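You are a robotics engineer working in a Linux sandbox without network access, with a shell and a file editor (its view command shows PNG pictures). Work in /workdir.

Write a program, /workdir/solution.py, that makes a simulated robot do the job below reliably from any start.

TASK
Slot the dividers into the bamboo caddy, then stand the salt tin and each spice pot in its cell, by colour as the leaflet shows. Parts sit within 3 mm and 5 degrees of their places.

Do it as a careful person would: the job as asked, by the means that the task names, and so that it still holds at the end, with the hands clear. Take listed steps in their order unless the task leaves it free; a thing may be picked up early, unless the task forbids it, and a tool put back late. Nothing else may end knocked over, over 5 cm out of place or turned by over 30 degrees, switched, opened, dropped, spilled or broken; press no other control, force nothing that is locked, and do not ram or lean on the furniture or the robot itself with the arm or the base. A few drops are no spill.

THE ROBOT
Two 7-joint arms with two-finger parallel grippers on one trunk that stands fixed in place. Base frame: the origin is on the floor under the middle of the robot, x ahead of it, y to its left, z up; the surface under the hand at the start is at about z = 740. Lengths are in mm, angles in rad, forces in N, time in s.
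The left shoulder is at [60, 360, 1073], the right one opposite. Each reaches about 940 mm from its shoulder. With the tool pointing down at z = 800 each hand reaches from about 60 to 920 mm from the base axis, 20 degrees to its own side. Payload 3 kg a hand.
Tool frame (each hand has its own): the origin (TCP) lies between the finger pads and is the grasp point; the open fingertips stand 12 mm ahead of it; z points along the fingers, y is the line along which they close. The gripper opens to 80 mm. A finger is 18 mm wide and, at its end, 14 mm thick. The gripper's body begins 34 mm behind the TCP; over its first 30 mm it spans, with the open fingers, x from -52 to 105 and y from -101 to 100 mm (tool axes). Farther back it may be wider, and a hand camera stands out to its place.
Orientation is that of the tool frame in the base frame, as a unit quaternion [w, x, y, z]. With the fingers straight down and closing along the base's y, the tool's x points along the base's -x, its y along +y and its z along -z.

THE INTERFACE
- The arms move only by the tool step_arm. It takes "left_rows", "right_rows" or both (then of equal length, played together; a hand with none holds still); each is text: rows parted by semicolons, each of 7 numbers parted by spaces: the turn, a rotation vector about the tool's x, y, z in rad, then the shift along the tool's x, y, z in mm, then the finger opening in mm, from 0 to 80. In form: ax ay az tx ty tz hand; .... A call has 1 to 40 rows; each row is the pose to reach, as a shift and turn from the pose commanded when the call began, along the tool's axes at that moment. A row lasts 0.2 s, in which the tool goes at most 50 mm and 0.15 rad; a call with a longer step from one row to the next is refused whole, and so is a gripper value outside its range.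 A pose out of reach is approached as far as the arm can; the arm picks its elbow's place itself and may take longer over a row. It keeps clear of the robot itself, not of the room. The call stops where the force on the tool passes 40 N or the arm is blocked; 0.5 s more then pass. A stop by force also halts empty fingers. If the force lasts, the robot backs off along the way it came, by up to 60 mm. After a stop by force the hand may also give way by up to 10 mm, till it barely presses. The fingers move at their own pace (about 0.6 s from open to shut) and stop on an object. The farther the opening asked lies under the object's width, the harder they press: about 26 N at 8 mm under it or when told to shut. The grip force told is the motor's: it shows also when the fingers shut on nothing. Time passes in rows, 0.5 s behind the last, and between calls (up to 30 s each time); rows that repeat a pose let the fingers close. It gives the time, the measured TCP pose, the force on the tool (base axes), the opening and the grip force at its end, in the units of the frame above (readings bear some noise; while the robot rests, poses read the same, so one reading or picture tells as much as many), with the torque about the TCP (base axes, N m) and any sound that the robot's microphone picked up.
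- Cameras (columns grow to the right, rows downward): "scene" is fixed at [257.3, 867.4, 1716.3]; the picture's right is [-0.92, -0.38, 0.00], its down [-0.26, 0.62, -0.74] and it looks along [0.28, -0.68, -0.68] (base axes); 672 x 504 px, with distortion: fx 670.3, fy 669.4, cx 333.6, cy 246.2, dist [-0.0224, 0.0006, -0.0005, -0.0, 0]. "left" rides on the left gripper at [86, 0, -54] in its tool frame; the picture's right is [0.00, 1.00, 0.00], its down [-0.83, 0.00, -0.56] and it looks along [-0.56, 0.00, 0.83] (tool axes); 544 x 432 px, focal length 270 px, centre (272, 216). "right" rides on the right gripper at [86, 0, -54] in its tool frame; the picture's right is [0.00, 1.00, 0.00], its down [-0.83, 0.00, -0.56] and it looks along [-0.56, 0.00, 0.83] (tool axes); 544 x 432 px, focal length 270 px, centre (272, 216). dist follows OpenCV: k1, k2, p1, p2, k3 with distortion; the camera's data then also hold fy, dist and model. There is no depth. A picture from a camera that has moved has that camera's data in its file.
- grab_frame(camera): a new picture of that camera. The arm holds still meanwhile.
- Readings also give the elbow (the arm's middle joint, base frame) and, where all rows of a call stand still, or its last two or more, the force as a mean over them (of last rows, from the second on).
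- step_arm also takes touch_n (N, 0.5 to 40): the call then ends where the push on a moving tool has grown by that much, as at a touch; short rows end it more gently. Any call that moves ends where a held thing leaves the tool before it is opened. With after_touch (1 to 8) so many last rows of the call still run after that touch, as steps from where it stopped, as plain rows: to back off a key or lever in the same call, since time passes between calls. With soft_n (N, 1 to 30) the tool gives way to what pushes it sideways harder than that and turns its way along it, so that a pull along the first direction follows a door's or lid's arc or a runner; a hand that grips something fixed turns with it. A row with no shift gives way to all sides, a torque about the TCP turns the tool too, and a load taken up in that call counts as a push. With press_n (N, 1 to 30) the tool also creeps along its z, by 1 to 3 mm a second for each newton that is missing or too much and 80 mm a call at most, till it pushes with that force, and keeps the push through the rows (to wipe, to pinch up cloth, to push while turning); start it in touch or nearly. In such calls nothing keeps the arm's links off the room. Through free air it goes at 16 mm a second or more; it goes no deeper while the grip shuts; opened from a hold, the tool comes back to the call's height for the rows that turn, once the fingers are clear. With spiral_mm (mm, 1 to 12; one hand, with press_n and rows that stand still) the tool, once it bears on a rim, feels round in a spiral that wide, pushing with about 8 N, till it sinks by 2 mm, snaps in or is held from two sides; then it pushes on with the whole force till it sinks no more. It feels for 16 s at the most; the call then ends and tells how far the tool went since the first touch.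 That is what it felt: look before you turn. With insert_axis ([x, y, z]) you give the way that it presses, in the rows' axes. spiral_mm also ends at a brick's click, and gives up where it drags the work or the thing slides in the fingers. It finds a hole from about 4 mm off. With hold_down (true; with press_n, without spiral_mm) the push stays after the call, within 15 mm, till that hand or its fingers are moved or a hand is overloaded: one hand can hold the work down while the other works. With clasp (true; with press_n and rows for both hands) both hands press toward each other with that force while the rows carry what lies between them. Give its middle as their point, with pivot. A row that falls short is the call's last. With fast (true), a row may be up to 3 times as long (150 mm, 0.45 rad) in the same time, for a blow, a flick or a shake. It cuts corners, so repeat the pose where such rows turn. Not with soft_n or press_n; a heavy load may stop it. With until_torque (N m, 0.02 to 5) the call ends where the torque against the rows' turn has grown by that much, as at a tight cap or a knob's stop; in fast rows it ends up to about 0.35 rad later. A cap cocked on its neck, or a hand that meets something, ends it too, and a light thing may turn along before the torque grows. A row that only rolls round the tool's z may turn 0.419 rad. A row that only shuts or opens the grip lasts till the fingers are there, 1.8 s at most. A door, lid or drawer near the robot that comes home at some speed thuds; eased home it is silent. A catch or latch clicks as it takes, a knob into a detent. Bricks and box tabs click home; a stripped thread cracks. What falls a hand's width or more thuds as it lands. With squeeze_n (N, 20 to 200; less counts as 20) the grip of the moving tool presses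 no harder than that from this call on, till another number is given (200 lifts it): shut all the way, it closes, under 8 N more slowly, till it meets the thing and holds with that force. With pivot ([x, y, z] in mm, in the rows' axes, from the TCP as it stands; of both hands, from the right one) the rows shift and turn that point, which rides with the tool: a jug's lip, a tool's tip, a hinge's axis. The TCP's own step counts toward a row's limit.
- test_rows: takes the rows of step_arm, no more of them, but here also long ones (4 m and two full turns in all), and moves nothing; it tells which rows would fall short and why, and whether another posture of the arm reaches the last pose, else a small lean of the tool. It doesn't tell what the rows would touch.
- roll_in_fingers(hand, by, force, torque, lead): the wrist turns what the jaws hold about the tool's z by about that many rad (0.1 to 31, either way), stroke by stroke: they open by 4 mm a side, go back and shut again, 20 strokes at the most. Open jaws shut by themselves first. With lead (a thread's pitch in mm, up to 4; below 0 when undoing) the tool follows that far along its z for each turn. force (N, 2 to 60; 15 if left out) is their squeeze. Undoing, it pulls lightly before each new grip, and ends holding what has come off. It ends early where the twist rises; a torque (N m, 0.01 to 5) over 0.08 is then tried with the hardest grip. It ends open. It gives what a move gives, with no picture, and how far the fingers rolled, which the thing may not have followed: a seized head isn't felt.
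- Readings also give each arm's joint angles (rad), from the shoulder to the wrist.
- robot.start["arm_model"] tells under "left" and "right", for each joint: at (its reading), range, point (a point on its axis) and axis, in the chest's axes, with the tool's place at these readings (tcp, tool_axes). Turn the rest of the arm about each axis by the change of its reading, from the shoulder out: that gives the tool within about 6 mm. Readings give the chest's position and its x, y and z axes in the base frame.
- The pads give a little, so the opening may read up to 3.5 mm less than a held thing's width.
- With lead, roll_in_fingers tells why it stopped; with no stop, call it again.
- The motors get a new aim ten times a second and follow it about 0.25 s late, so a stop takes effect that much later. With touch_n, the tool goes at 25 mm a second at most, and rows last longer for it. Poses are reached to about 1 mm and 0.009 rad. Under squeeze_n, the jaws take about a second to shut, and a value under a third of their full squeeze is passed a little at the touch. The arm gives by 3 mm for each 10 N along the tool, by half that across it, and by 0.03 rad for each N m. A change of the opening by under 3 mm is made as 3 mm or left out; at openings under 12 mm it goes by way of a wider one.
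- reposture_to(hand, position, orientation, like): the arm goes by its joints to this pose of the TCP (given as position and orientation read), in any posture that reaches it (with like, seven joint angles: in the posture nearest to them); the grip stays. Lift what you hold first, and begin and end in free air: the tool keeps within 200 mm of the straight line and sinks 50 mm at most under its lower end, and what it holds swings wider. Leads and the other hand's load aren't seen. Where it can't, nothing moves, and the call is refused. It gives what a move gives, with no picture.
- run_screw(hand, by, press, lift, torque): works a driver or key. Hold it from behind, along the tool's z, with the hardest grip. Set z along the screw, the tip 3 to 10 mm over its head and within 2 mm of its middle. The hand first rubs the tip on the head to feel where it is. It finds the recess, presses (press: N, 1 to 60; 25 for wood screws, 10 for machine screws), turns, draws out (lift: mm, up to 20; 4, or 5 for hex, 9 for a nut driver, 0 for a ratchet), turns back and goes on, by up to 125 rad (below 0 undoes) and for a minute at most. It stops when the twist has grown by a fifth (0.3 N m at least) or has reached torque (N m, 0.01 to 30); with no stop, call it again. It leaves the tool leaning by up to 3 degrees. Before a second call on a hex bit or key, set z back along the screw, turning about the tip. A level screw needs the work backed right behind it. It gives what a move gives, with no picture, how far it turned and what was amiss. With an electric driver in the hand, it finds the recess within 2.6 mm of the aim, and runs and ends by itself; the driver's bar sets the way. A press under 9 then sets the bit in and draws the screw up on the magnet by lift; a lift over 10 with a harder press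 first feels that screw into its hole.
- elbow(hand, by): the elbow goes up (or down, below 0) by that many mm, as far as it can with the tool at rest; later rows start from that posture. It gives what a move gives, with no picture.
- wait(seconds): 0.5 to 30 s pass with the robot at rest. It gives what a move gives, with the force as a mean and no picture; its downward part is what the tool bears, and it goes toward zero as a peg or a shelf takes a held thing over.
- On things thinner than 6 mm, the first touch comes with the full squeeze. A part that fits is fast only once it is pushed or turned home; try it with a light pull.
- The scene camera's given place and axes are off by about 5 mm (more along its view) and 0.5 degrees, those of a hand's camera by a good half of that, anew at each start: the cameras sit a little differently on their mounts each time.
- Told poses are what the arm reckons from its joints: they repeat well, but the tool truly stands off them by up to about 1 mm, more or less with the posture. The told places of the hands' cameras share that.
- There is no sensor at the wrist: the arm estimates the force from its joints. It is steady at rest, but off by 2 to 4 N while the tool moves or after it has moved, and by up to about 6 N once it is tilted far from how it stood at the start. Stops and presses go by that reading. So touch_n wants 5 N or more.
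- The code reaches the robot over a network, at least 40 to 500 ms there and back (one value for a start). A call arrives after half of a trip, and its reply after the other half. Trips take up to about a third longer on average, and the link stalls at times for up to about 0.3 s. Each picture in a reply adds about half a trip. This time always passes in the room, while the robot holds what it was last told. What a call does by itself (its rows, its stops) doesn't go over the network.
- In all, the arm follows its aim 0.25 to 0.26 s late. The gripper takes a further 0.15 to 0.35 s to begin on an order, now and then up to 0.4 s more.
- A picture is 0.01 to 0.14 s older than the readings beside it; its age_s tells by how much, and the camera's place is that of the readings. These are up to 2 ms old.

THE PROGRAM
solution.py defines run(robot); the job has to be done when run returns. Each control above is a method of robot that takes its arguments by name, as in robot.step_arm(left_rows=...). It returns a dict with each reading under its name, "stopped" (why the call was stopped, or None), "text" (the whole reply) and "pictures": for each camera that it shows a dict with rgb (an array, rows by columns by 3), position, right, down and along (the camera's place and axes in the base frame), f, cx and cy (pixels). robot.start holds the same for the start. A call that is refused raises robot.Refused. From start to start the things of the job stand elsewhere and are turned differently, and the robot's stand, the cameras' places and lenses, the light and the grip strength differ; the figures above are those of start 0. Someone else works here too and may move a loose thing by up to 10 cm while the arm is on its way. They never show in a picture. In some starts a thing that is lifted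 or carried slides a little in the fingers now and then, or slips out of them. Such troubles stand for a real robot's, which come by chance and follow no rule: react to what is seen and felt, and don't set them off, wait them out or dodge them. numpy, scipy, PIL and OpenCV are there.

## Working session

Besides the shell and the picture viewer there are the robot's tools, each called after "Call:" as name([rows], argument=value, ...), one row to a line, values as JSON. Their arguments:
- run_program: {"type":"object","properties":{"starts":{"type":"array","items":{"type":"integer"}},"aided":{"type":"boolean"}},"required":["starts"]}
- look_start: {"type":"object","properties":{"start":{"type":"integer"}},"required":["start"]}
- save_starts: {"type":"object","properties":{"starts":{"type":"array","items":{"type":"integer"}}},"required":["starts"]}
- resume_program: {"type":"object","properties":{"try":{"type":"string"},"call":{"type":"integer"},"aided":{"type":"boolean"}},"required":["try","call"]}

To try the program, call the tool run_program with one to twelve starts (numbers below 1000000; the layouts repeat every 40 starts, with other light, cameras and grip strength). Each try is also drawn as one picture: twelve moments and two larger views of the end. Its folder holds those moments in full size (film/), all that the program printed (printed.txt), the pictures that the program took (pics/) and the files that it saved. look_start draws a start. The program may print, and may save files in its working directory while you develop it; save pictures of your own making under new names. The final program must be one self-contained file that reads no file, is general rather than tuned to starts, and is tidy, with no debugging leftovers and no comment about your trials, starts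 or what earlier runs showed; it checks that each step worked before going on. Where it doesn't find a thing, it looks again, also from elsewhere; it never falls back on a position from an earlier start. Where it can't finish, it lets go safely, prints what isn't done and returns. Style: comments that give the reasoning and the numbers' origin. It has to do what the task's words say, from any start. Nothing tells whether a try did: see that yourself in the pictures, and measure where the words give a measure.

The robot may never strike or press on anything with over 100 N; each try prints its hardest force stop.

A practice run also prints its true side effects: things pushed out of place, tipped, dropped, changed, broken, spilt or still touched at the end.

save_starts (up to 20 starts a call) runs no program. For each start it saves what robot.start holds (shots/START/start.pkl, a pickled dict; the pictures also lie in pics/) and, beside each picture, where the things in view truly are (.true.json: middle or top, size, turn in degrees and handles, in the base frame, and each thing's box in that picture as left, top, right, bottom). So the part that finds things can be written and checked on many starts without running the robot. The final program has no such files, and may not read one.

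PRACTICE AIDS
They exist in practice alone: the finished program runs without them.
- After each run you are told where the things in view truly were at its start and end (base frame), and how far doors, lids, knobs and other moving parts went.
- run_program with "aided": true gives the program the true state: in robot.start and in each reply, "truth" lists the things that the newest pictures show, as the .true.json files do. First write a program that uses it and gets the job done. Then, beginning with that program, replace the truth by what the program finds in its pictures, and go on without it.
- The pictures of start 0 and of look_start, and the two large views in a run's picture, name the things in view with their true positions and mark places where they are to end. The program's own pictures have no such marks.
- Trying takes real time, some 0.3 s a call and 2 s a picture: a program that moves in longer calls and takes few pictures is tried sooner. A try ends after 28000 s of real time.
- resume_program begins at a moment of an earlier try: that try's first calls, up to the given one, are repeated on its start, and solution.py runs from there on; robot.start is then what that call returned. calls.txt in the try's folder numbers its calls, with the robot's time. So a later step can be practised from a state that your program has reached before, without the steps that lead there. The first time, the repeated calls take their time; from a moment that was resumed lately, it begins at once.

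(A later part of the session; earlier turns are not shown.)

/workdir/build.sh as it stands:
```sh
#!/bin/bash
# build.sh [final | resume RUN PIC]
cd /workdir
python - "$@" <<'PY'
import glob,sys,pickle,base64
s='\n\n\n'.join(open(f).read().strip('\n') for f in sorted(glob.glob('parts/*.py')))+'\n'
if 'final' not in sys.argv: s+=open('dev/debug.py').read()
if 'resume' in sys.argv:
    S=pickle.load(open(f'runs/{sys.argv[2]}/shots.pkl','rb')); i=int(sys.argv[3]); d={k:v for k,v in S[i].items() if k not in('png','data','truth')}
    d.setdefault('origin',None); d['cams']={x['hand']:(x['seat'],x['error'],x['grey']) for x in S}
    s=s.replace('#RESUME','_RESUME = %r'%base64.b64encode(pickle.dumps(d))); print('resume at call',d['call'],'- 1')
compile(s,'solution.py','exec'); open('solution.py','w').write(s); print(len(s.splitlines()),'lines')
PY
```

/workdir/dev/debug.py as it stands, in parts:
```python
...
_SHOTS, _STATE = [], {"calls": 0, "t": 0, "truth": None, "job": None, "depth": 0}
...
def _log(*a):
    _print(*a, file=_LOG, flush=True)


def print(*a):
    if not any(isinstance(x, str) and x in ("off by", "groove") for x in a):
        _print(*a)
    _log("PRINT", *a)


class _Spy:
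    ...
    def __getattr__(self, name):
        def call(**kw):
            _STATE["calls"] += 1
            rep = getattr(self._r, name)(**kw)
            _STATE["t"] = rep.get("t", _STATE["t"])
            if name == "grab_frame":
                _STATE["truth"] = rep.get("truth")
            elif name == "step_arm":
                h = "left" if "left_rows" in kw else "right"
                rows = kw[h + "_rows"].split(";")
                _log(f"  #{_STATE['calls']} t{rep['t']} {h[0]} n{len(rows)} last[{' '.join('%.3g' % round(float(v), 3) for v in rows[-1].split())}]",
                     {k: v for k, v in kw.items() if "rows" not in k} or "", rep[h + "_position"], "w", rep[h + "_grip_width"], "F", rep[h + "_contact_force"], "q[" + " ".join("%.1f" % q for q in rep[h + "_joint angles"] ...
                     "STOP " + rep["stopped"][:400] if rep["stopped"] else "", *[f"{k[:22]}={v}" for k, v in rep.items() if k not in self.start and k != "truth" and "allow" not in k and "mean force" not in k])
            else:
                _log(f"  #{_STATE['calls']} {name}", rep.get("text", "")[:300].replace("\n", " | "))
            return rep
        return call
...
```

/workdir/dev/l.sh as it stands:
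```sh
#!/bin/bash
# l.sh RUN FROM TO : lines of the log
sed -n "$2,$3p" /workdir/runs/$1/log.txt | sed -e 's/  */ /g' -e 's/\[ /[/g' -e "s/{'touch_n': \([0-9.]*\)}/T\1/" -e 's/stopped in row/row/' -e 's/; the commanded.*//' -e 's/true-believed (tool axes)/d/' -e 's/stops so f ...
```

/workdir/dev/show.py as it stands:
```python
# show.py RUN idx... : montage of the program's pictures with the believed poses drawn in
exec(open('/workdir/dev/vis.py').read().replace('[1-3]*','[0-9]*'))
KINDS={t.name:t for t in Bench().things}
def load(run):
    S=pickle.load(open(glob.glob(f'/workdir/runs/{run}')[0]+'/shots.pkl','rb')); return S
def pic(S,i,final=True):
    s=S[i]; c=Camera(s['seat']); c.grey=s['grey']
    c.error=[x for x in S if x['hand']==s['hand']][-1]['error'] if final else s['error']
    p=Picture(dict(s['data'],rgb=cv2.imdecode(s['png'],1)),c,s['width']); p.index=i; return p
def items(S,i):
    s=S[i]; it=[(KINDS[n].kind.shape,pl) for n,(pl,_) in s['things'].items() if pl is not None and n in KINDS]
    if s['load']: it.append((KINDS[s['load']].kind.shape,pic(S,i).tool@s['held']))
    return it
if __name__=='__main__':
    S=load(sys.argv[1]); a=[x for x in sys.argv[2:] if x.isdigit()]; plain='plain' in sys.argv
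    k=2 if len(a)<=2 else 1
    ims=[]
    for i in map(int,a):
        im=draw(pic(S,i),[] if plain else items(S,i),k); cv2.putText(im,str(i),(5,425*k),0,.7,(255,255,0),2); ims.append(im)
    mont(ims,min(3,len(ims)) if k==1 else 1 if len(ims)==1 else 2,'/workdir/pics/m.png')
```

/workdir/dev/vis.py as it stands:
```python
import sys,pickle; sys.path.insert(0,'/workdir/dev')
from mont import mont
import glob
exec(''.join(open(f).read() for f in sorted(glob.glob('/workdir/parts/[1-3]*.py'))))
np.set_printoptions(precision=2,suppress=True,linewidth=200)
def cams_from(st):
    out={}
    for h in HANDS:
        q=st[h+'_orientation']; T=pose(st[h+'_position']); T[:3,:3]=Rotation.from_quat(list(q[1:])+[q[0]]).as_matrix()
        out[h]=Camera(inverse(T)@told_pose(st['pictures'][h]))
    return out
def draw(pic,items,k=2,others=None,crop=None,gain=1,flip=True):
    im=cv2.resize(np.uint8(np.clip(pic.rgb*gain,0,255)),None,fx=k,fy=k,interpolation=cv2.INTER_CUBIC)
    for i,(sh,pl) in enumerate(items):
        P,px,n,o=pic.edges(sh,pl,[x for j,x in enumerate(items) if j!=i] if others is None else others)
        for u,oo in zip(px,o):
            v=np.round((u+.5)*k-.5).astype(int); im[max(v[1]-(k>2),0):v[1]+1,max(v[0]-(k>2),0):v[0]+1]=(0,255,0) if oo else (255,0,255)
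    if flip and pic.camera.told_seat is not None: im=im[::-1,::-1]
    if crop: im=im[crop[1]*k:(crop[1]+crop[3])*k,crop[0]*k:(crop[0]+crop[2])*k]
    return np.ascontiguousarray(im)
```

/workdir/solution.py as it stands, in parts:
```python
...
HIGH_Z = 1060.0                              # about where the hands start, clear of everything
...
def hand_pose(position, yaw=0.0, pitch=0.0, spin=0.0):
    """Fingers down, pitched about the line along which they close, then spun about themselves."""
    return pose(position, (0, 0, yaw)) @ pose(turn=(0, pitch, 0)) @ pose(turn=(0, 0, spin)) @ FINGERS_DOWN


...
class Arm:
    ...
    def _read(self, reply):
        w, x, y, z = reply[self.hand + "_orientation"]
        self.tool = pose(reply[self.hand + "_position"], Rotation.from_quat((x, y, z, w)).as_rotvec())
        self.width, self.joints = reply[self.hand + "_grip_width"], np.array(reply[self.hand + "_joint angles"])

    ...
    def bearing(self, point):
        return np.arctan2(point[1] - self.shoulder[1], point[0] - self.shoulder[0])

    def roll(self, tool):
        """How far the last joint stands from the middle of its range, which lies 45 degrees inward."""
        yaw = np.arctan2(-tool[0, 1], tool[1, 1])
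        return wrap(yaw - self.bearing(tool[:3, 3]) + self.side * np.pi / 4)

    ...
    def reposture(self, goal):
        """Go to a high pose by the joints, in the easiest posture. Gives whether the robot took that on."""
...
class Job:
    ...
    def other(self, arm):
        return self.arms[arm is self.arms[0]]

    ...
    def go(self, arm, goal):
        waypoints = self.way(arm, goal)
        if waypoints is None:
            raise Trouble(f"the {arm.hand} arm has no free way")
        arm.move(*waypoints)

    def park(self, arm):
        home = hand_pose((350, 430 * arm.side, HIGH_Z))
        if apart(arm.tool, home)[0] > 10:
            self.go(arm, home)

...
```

View /workdir/runs/026_start1/film.png

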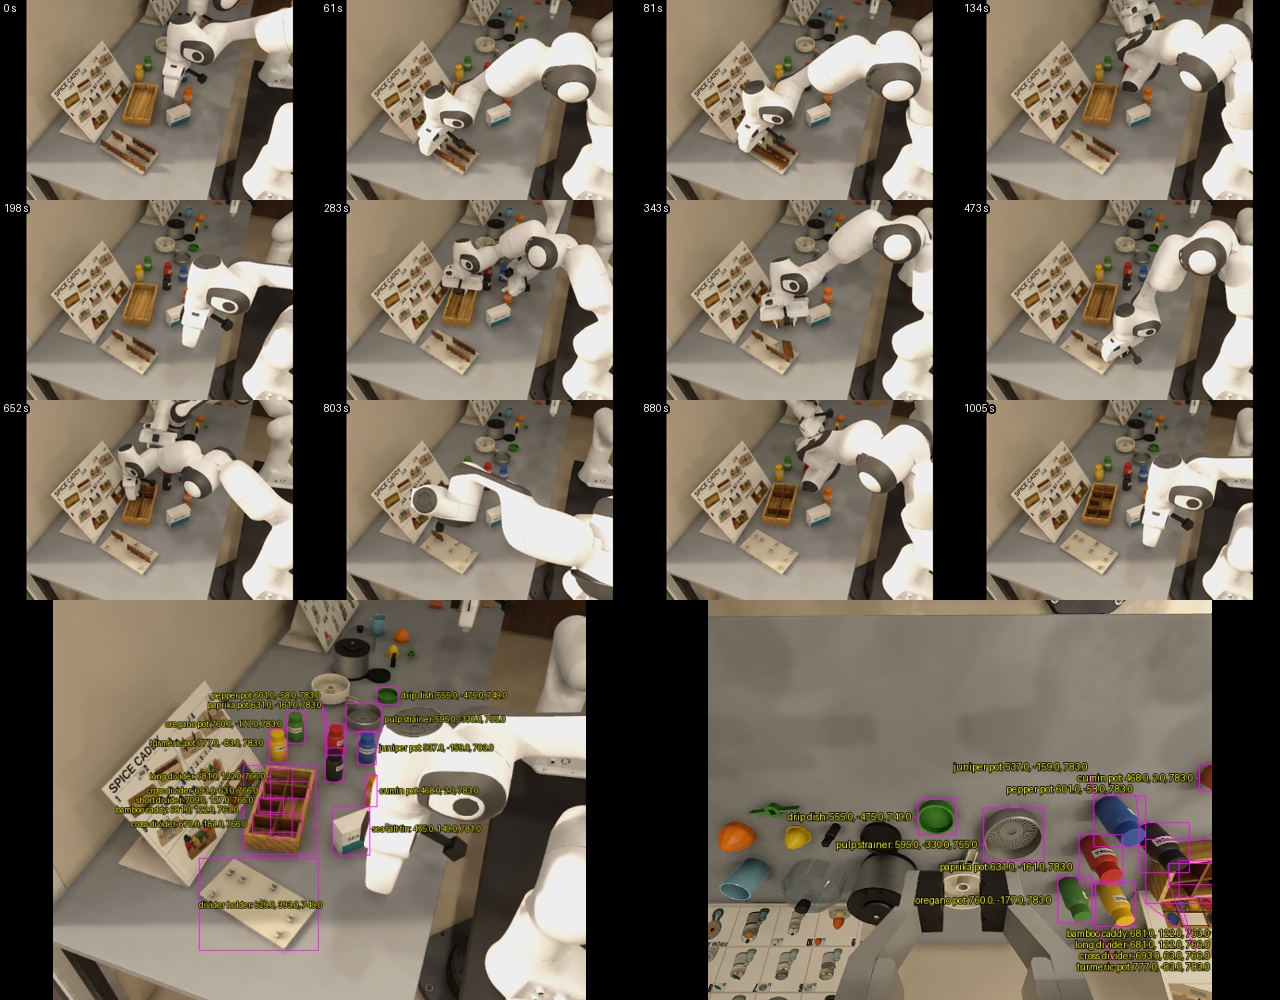

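```bash
cd /workdir && W=200 dev/l.sh 026_start1 124 139; echo; W=200 dev/l.sh 026_start1 508 531; echo; grep -n "DROPPED" runs/026_start{3,19,32}/log.txt | cut -c1-120; W=200 dev/l.sh 026_start3 100 122
```

```text
HAND_OVER left
 #52 t124.0 l n10 last[0.088 0.34 0.5 58.8 -246 -217 0] [499.6, 199.3, 1060.0] w 38.4 F [0.0, 2.0, -2.5] q[-0.3 -0.3 0.6 2.3 0.2 1.0 -0.6] 
 #53 t125.0 l n1 last[0 0 -0 0 0 0 0] [499.7, 199.5, 1060.0] w 38.4 F [-0.2, 2.2, -2.7] q[-0.3 -0.3 0.6 2.3 0.2 1.0 -0.6] 
 #54 reposture_to t: 128.1 | left_position: [500.3, -49.8, 1030.2] | left_orientation: [-0.001, -0.001, 0.707, -0.707] | left_contact_force: [3.9, 6.7, -1.4] | left_ft_torque: [-0.13, -0.23, -0.29] | 
GRASP long divider right 
 #55 t133.9 r n25 last[-0.675 -0.157 -2.61 -172 350 -31.7 30] [522.1, -80.3, 1091.4] w 29.9 F [0.8, -1.3, -1.2] q[0.4 0.2 0.0 1.8 0.4 1.5 -2.4] 
 #56 t135.1 r n2 last[-0.053 -0.02 -0.093 -0.628 -15.6 -1.1 30] [528.3, -66.3, 1092.9] w 29.9 F [0.6, -1.0, 0.1] q[0.4 0.2 0.0 1.7 0.4 1.6 -2.4] 
 #57 PIC 17 right 
 fit long walnut pics[17] S0.53 n79 moved [9.47 -3.93 -0.04] [-0.01 0. 1.73] err [7.66 -8.06 0.26] dyaw 1.7 
 fit long None pics[17] S0.50 n76 moved [-7.69 -4.1 -0.06] [-0. -0. 1.91] err [-8.51 -2.33 0.29] dyaw 1.9 
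 #58 t137.4 r n5 last[0 -0 0 -30.1 -0 -51.9 30] [528.4, -66.6, 1152.6] w 29.9 F [0.3, -1.5, 0.1] q[0.4 0.2 0.0 1.6 0.4 1.7 -2.4] 
 #59 t143.3 r n25 last[0.727 0.157 2.6 9.13 387 98.1 30] [356.6, -416.2, 1063.7] w 29.9 F [1.7, 0.0, 0.8] q[-0.4 -0.8 0.2 2.8 0.1 1.1 -0.4] 
 #60 t144.5 r n2 last[0.001 0.02 0.107 8.4 -13.2 3.41 30] [350.0, -429.9, 1059.9] w 29.9 F [1.4, 0.4, -1.0] q[-0.4 -0.8 0.2 2.8 0.1 1.2 -0.4] 
 #61 t145.5 l n1 last[0 -0 -0 0.084 -29.8 -0 0] [499.8, -49.5, 1059.2] w 38.4 F [3.2, 7.1, -3.8] q[-0.5 0.3 1.1 2.3 1.8 1.0 -1.0] 
 #62 reposture_to t: 149.0 | left_position: [500.4, 200.3, 1060.5] | left_orientation: [-0.002, 0.366, 0.931, -0.002] | left_contact_force: [1.1, 0.7, -0.6] | left_ft_torque: [-0.03, -0.2, 0.1] | left
PRINT Trying again: the long divider is not where it was.

 fit short walnut pics[57, 58] S0.85 n275 moved [0.19 0.21 -0.11] [0. 0. -0.07] err [0.14 0.98 -1.02] dyaw -0.1 
 fit short None pics[57, 58] S0.85 n275 moved [0.19 0.21 -0.11] [0. 0. -0.07] err [0.14 0.98 -1.02] dyaw -0.1 
FACE_DIVIDER left cross divider
 #208 t457.9 l n17 last[-0 0 -2.01 -75 -16.6 132 80] [493.8, 315.3, 873.7] w 80.0 F [-0.3, 1.2, -1.0] q[0.7 0.1 -0.6 2.6 0.1 0.5 0.8] 
 #209 PIC 59 left 
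 fit cross walnut pics[59] S0.97 n197 moved [-0.34 0.05 0.02] [0.02 -0.08 -0.01] err [0.08 0.41 -0.91] dyaw -0.0 
 fit cross walnut pics[59] S0.97 n197 moved [0.34 -0.05 0.02] [-0.02 0.08 -0.01] err [0.08 0.41 -0.91] dyaw -0.0 
 fit cross walnut pics[59] S0.88 n177 moved [-0.35 0.03 -0.07] [0.02 0.11 0.03] err [0.08 0.5 -0.96] dyaw -0.1 
 fit cross walnut pics[59] S0.88 n177 moved [0.35 -0.03 -0.07] [-0.02 -0.11 0.03] err [0.08 0.5 -0.96] dyaw -0.1 
PICK left cross divider left 
GRASP left cross divider left 
 #210 t461.9 l n12 last[0 -0 1.37 -19.7 48 -0.004 49] [475.1, 363.7, 874.4] w 49.0 F [0.5, 1.4, -1.4] q[0.6 0.0 -0.6 2.7 0.0 0.5 -0.6] 
 #211 PIC 60 left 
 fit cross walnut pics[60] S0.85 n187 moved [-0.38 0.06 -0.1 ] [0.02 0.08 0.05] err [0.31 0.12 -0.88] dyaw 0.1 
 fit cross None pics[60] S0.85 n187 moved [-0.38 0.06 -0.1 ] [0.02 0.08 0.05] err [0.31 0.12 -0.88] dyaw 0.1 
 #212 t463.7 l n2 last[-0 0 -0.002 -0.361 -0.195 0 49] [475.1, 363.6, 874.4] w 49.0 F [0.4, 1.4, -1.4] q[0.6 0.0 -0.6 2.7 0.0 0.5 -0.6] 
 #213 t469.4 l n23 last[-0 0 0 -0.011 0 114 49] T7.0 [475.1, 363.9, 760.4] w 49.0 F [-0.3, 1.1, -1.2] q[0.4 0.4 -0.3 2.6 0.6 0.2 -1.1] STOP row 23 (left hand) touch
 #214 PIC 61 left 
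 fit cross walnut pics[61] S0.84 n129 moved [-0. 0.05 -0.17] [-0. -0.07 -0.02] err [0.23 -0.04 -0.88] dyaw -0.0 
 fit cross None pics[61] S0.84 n129 moved [-0. 0.05 -0.17] [-0. -0.07 -0.02] err [0.23 -0.04 -0.88] dyaw -0.0 
 #215 t471.4 l n7 last[-0 -0 0 -0.013 0.025 10 49] T7.0 [475.2, 364.0, 760.4] w 49.0 F [-1.0, 1.2, -1.9] q[0.4 0.4 -0.3 2.6 0.6 0.2 -1.1] STOP row 3 (left hand) touch
 #216 t472.8 l n2 last[-0 -0 0 0 0 0 0] [476.0, 363.9, 760.8] w 7.6 F [-1.3, 1.6, -2.0] q[0.4 0.4 -0.3 2.6 0.6 0.2 -1.1] STOP row 1 (left hand): the force on the tool passed its limit at 40 N (the rea
 #217 t474.2 l n2 last[-0 0 0 -0 -0 0 49] [475.8, 363.9, 760.9] w 48.8 F [-1.4, 1.6, -1.9] q[0.4 0.4 -0.3 2.6 0.6 0.2 -1.1] 
PRINT Trying again: the grip on the left cross divider is wrong.

runs/026_start3/log.txt:74:DROPPED long divider [('long ', [638.0, 451.0, 743.0], 90, 2.0), ('cross', [574.0, 356.0, 768
runs/026_start19/log.txt:75:DROPPED long divider [('long ', [671.0, 326.0, 761.0], 90, -11.0), ('cross', [625.0, 308.0, 
runs/026_start32/log.txt:76:DROPPED long divider [('long ', [781.0, 385.0, 743.0], 90, -7.0), ('cross', [716.0, 277.0, 7
 #42 t93.3 l n21 last[-0 -0 -2.48 -13.5 -13.8 132 80] [629.0, 423.0, 873.7] w 79.9 F [1.4, 0.1, 0.7] q[0.0 0.4 -0.1 2.1 0.1 0.6 1.1] 
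 #43 PIC 14 left 
 fit long walnut pics[14] S0.94 n365 moved [0.46 -0.22 -0.04] [0.1 -0.05 -0.01] err [-0.57 0.1 0.99] dyaw 0.2 
 fit long walnut pics[14] S0.94 n365 moved [-0.46 0.22 -0.04] [-0.1 0.05 -0.01] err [-0.57 0.1 0.99] dyaw 0.2 
 fit long walnut pics[14] S0.75 n293 moved [0.57 0.28 0.04] [0.08 0.07 -0.01] err [-0.42 0.11 0.98] dyaw 0.2 
 fit long None pics[14] S0.75 n293 moved [0.57 0.28 0.04] [0.08 0.07 -0.01] err [-0.42 0.11 0.99] dyaw 0.2 
 fit long walnut pics[14] S0.75 n293 moved [-0.57 -0.28 0.04] [-0.08 -0.07 -0.01] err [-0.42 0.11 0.98] dyaw 0.2 
 fit long None pics[14] S0.75 n293 moved [-0.57 -0.28 0.04] [-0.08 -0.07 -0.01] err [-0.42 0.11 0.99] dyaw 0.2 
PICK long divider left 
GRASP long divider left 
 #44 t97.1 l n11 last[-0.003 0.004 1.28 -17.2 41.4 -0.042 49] [592.8, 450.0, 873.3] w 48.9 F [0.2, 0.2, 0.7] q[-0.2 0.3 0.0 2.3 -0.0 0.6 -0.1] 
 #45 PIC 15 left 
 fit long walnut pics[15] S0.94 n297 moved [0.04 0.37 0.16] [-0.01 0.05 -0.01] err [-0.52 0.24 0.61] dyaw 0.1 
 #46 t98.6 l n2 last[-0 -0 0.001 -0.05 0.174 -0 49] [592.9, 449.9, 873.4] w 48.9 F [0.3, 0.1, 0.8] q[-0.2 0.3 0.0 2.3 -0.0 0.6 -0.1] 
 #47 t104.4 l n24 last[-0 -0 0 -0.515 0 117 49] T7.0 [593.2, 450.4, 760.0] w 48.9 F [1.0, -0.6, -0.3] q[-0.2 0.6 0.0 2.2 -0.0 0.4 -0.1] STOP row 24 (left hand) touch
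PRINT Trying again: something is in the way of the long divider.
RECOVER
 #48 t105.5 l n2 last[0 -0 -0 0 -0 0 49] [593.2, 450.4, 760.0] w 48.9 F [1.1, -0.8, -0.3] q[-0.2 0.6 0.0 2.2 -0.0 0.4 -0.1] 
 #49 t108.0 l n9 last[0 -0 -0 0.233 -0.224 -114 49] [593.3, 449.8, 873.8] w 48.9 F [0.9, -0.4, 0.3] q[-0.2 0.3 0.0 2.3 -0.0 0.6 -0.1] 
LOOK_AGAIN 
 #50 t110.5 l n7 last[-0.001 -0.002 -0.477 44.2 -22.6 -132 80] [550.8, 425.5, 1006.3] w 79.9 F [0.4, 0.5, -0.1] q[-0.1 -0.1 0.0 2.3 0.0 0.9 0.4] 
 #51 PIC 16 left 
 #52 t114.4 l n14 last[0 0 1.57 -49.6 49 0 80] [570.0, 492.8, 1005.8] w 79.9 F [0.8, 0.3, 0.7] q[-0.2 0.0 -0.1 2.2 0.0 0.9 -1.3] 
```

```bash
cd /workdir && python - <<'EOF'
s=open('dev/debug.py').read()
s=s.replace('''            rep = getattr(self._r, name)(**kw)
''','''            try:
                rep = getattr(self._r, name)(**kw)
            except self.Refused as r:
                _log(f"  #{_STATE['calls']} {name} REFUSED {r}")
                raise
''').replace('''            else:
                _log(f"  #{_STATE['calls']} {name}", rep.get("text"''','''            elif name == "reposture_to":
                h = kw["hand"]
                _log(f"  #{_STATE['calls']} reposture {h[0]}", rep[h + "_position"], "w", rep[h + "_grip_width"], rep[h + "_joint angles"], "elbow", rep[h + "_elbow"], rep["stopped"] or "")
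            else:
                _log(f"  #{_STATE['calls']} {name}", rep.get("text"''')
open('dev/debug.py','w').write(s)
EOF
cat > dev/x2.py <<'EOF'

def run(robot):
    job = Job(robot)
    for A in job.arms:
        B = job.other(A)
        job.park(B)
        for nat in (1, -1):
            for x, y, z, yaw in ((500, -50, 1030, 90), (500, -50, 1030, 70), (520, -50, 1030, 50), (560, 30, 985, 90), (540, -60, 1060, 60))[:1 if nat == 1 else 9]:
                offer = hand_pose((x, y * A.side, z), -A.side * np.radians(yaw), -np.pi / 2, nat * A.side * np.pi / 2)
                aside = hand_pose((500, 200 * A.side, HIGH_Z), A.bearing(offer[:3, 3]))
                job.go(A, aside)
                try:
                    r = robot.reposture_to(hand=A.hand, position=offer[:3, 3].tolist(), like=A.easy_posture, orientation=np.roll(Rotation.from_matrix(offer[:3, :3]).as_quat(), 1).tolist())
                    A._read(r); A.aim = A.tool
                    print(A.hand, nat, x, y, z, yaw, A.joints.round(2), r[A.hand + "_elbow"], A.reposture(aside))
                except robot.Refused as e:
                    print(A.hand, nat, x, y, z, yaw, "refused", str(e)[:150])
EOF
./build.sh final && cat dev/x2.py >> solution.py
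```

```text
1749 lines
```

Call:
run_program(starts=[1], aided=true)

```text
start 1: the program ran to its end; ended at 129 s after 46 calls; force stops 0; side effects: none; picture: runs/027_start1/film.png
truly, at the start (base frame, mm): bamboo caddy middle [680.0, 121.0, 763.0], turned 101.0 degrees; long divider middle [639.0, 437.0, 768.0], turned -14.0 degrees; cross divider middle [579.0, 406.0, 768.0], turned -14.0 degrees; cross divider middle [569.0, 362.0, 768.0], turned -14.0 degrees; short divider middle [703.0, 352.0, 768.0], turned -14.0 degrees; paprika pot middle [631.0, -161.0, 783.0], turned -94.0 degrees; turmeric pot middle [777.0, -83.0, 783.0], turned -118.0 degrees; oregano pot middle [760.0, -177.0, 783.0], turned -173.0 degrees; cumin pot middle [468.0, 2.0, 783.0], turned -166.0 degrees; pepper pot middle [601.0, -58.0, 783.0], turned -91.0 degrees; juniper pot middle [537.0, -159.0, 783.0], turned -163.0 degrees; sea salt tin middle [475.0, 149.0, 781.0], turned -133.0 degrees; pulp strainer middle [595.0, -330.0, 755.0], turned -90.0 degrees; divider holder middle [628.0, 393.0, 749.0], turned -104.0 degrees
truly, at the end (base frame, mm): bamboo caddy middle [680.0, 121.0, 763.0], turned 101.0 degrees; long divider middle [639.0, 437.0, 768.0], turned -14.0 degrees; cross divider middle [579.0, 406.0, 768.0], turned -14.0 degrees; cross divider middle [569.0, 362.0, 768.0], turned -14.0 degrees; short divider middle [703.0, 352.0, 768.0], turned -14.0 degrees; paprika pot middle [631.0, -161.0, 783.0], turned -94.0 degrees; turmeric pot middle [777.0, -83.0, 783.0], turned -118.0 degrees; oregano pot middle [760.0, -177.0, 783.0], turned -173.0 degrees; cumin pot middle [468.0, 2.0, 783.0], turned -166.0 degrees; pepper pot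 middle [601.0, -58.0, 783.0], turned -91.0 degrees; juniper pot middle [537.0, -159.0, 783.0], turned -163.0 degrees; sea salt tin middle [475.0, 149.0, 781.0], turned -133.0 degrees; pulp strainer middle [595.0, -330.0, 755.0], turned -90.0 degrees; drip dish middle [555.0, -475.0, 749.0], turned -90.0 degrees; divider holder middle [628.0, 393.0, 749.0], turned -104.0 degrees; spouted juice bowl middle [716.0, -421.0, 762.0], turned -102.0 degrees
left 1 500 -50 1030 90 [-0.5   0.4   1.03  2.27  1.8   1.02 -1.07] [237.1, 375.8, 1347.1] True
left -1 500 -50 1030 90 [-0.75  0.78  1.37  2.26  1.61  0.67  2.02] [286.0, 461.0, 1285.7] True
left -1 500 -50 1030 70 [-0.8   1.01  1.49  2.28  2.33  0.43  1.25] [308.0, 497.2, 1235.9] True
left -1 520 -50 1030 50 refused it found no way there; nothing moved
left -1 560 30 985 90 [-1.03  1.71  1.41  2.31 -0.15  0.27 -3.21] [289.9, 584.0, 1015.0] True
left -1 540 -60 1060 60 [-0.71  0.65  1.4   2.23  2.58  0.61  1.36] [267.1, 430.0, 1316.1] True
right 1 500 -50 1030 90 [-0.82  1.39  1.58  2.31  1.05  0.14 -0.91] [332.2, -531.0, 1130.1] True
right -1 500 -50 1030 90 [-0.75  0.78  1.37  2.26  1.61  0.67  2.02] [286.8, -460.8, 1285.1] True
right -1 500 -50 1030 70 [-0.8   1.    1.49  2.28  2.34  0.44  1.25] [307.2, -496.1, 1237.9] True
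right -1 520 -50 1030 50 refused it found no way there; nothing moved
right -1 560 30 985 90 [-0.5   0.52  0.83  2.19  1.6   1.12  2.07] [269.9, -406.1, 1319.0] True
right -1 540 -60 1060 60 [-0.71  0.65  1.4   2.22  2.57  0.61  1.37] [266.8, -430.1, 1315.9] True
```

```bash
cd /workdir && python - <<'EOF'
import json,glob
f=glob.glob('shots/1/pics/*left*.true.json')+glob.glob('shots/1/pics/*scene*.true.json')
for t in json.load(open(f[-1])) if isinstance(json.load(open(f[-1])),list) else json.load(open(f[-1])).get('things',[]):
    if 'holder' in t['name']: print(t)
EOF
n=$(grep -n "SET_DOWN" runs/026_start19/log.txt | head -1 | cut -d: -f1); W=170 dev/l.sh 026_start19 $n $((n+34)) | grep -v "fit pot\|fit tin\|fit leaf"; ls shots | wc -l; python dev/show.py 026_start3 14 15 plain
```

```text
{'name': 'divider holder', 'centre': [628.0, 393.0, 749.0], 'size': [124.0, 240.0, 18.0], 'yaw': -104.0, 'tilt': 0, 'foot_top_z': [740.0, 758.0], 'box': [184, 326, 334, 441]}
SET_DOWN left 
 #63 t155.6 l n8 last[-0.002 0.008 0.819 72.2 -40.8 186 0] [419.3, 219.4, 873.8] w 39.3 F [1.8, -0.9, 1.2] q[0.7 -0.1 -0.4 2.8 -0.1 0.4 -1.1] 
 #64 PIC 18 left held long divider: d [-0.03 0.57 -1.18] tilt 90
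 #65 t157.8 l n2 last[0 -0 -0 -0 0 0 0] [419.5, 219.4, 873.9] w 39.3 F [2.0, -0.9, 1.2] q[0.7 -0.1 -0.4 2.8 -0.1 0.4 -1.1] 
 #66 t162.7 l n19 last[0 -0 -0 -0.089 0 93.7 0] T7.0 [419.3, 219.8, 780.4] w 39.3 F [2.2, -0.9, 0.6] q[0.7 0.3 -0.2 2.7 0.3 0.2 -1.4] 
 #67 t168.0 l n20 last[0 -0 -0 -0.028 0 29.2 0] T7.0 [419.0, 220.1, 752.4] w 39.3 F [1.5, -0.2, 3.0] q[0.6 0.4 -0.1 2.7 0.4 0.1 -1.5] STOP row 20 (left hand) touch
LET_GO left 
 #68 t169.9 l n2 last[-0 -0 0 -0 -0 0 64] [419.0, 220.1, 752.5] w 64.3 F [0.7, -1.5, 2.9] q[0.6 0.4 -0.1 2.7 0.4 0.1 -1.5] 
 #69 t172.9 l n10 last[-0 -0 0 1.21 -0.169 -122 64] [419.2, 220.5, 874.3] w 64.3 F [1.9, -0.3, 0.1] q[0.8 -0.1 -0.4 2.8 -0.1 0.4 -1.1] 
LOOK_AGAIN 
 #70 t176.3 l n12 last[0.006 -0.009 -1.42 -35.7 -68 -123 64] [350.8, 184.0, 996.9] w 64.3 F [1.2, -1.5, 2.2] q[0.6 -0.6 -0.0 2.8 -0.0 0.9 0.4] 
 #71 PIC 19 left 
 #72 t180.8 l n14 last[0 -0 1.57 -49.8 48.8 0 64] [407.9, 224.6, 996.6] w 64.3 F [0.6, -2.9, 1.9] q[0.8 -0.5 -0.5 2.7 -0.3 0.9 -1.2] 
 #73 PIC 20 left 
 fit caddy wood pics[19, 20] S0.92 n679 moved [0.4 0.2 -0.13] [0.03 -0.02 -0.04] err [-0.45 -0.21 -1.86] dyaw -0.2 
 fit cross walnut pics[19, 20] S0.95 n56 moved [1.33 -7.9 -0.02] [0. -0.01 8.98] err [-0.35 8.64 -0.47] dyaw 8.9 
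 fit cross walnut pics[19, 20] S0.88 n260 moved [0.13 0.55 -0.08] [0. 0.01 0.15] err [-0.64 -0.03 -0.47] dyaw -0.0 
 fit short walnut pics[19, 20] S0.83 n69 moved [-2.68 -1.63 -0. ] [0. 0. 0.38] err [-3.62 -0.32 -0.39] dyaw 0.1 
 fit short None pics[19, 20] S0.82 n68 moved [-2.66 -1.63 -0. ] [0. 0. 0.39] err [-3.6 -0.32 -0.39] dyaw 0.1 
 search long walnut pics[19, 20] 5.4s L0.80 S0.97 n685 lean 91 at [396.89 177.12 742.72] -89
FACE_DIVIDER long divider
 #74 t192.0 l n14 last[-0 -0 -1.63 -45.8 -13.8 123 64] [388.0, 180.6, 874.3] w 64.3 F [2.5, -1.0, 0.7] q[0.6 -0.1 -0.1 2.8 -0.0 0.4 0.4] 
 #75 PIC 21 left 
 fit long walnut pics[21] S0.98 n382 moved [0.34 0.25 0.22] [0.06 -0.03 -0.02] err [0.1 0. -0.94] dyaw -0.4 
 fit long walnut pics[21] S0.98 n382 moved [-0.34 -0.25 0.22] [-0.06 0.03 -0.02] err [0.1 0. -0.94] dyaw -0.4 
 fit long walnut pics[21] S0.77 n302 moved [0.38 -0.18 -0.19] [0.07 0.05 0.01] err [0.07 -0.06 -0.91] dyaw -0.4 
40
```

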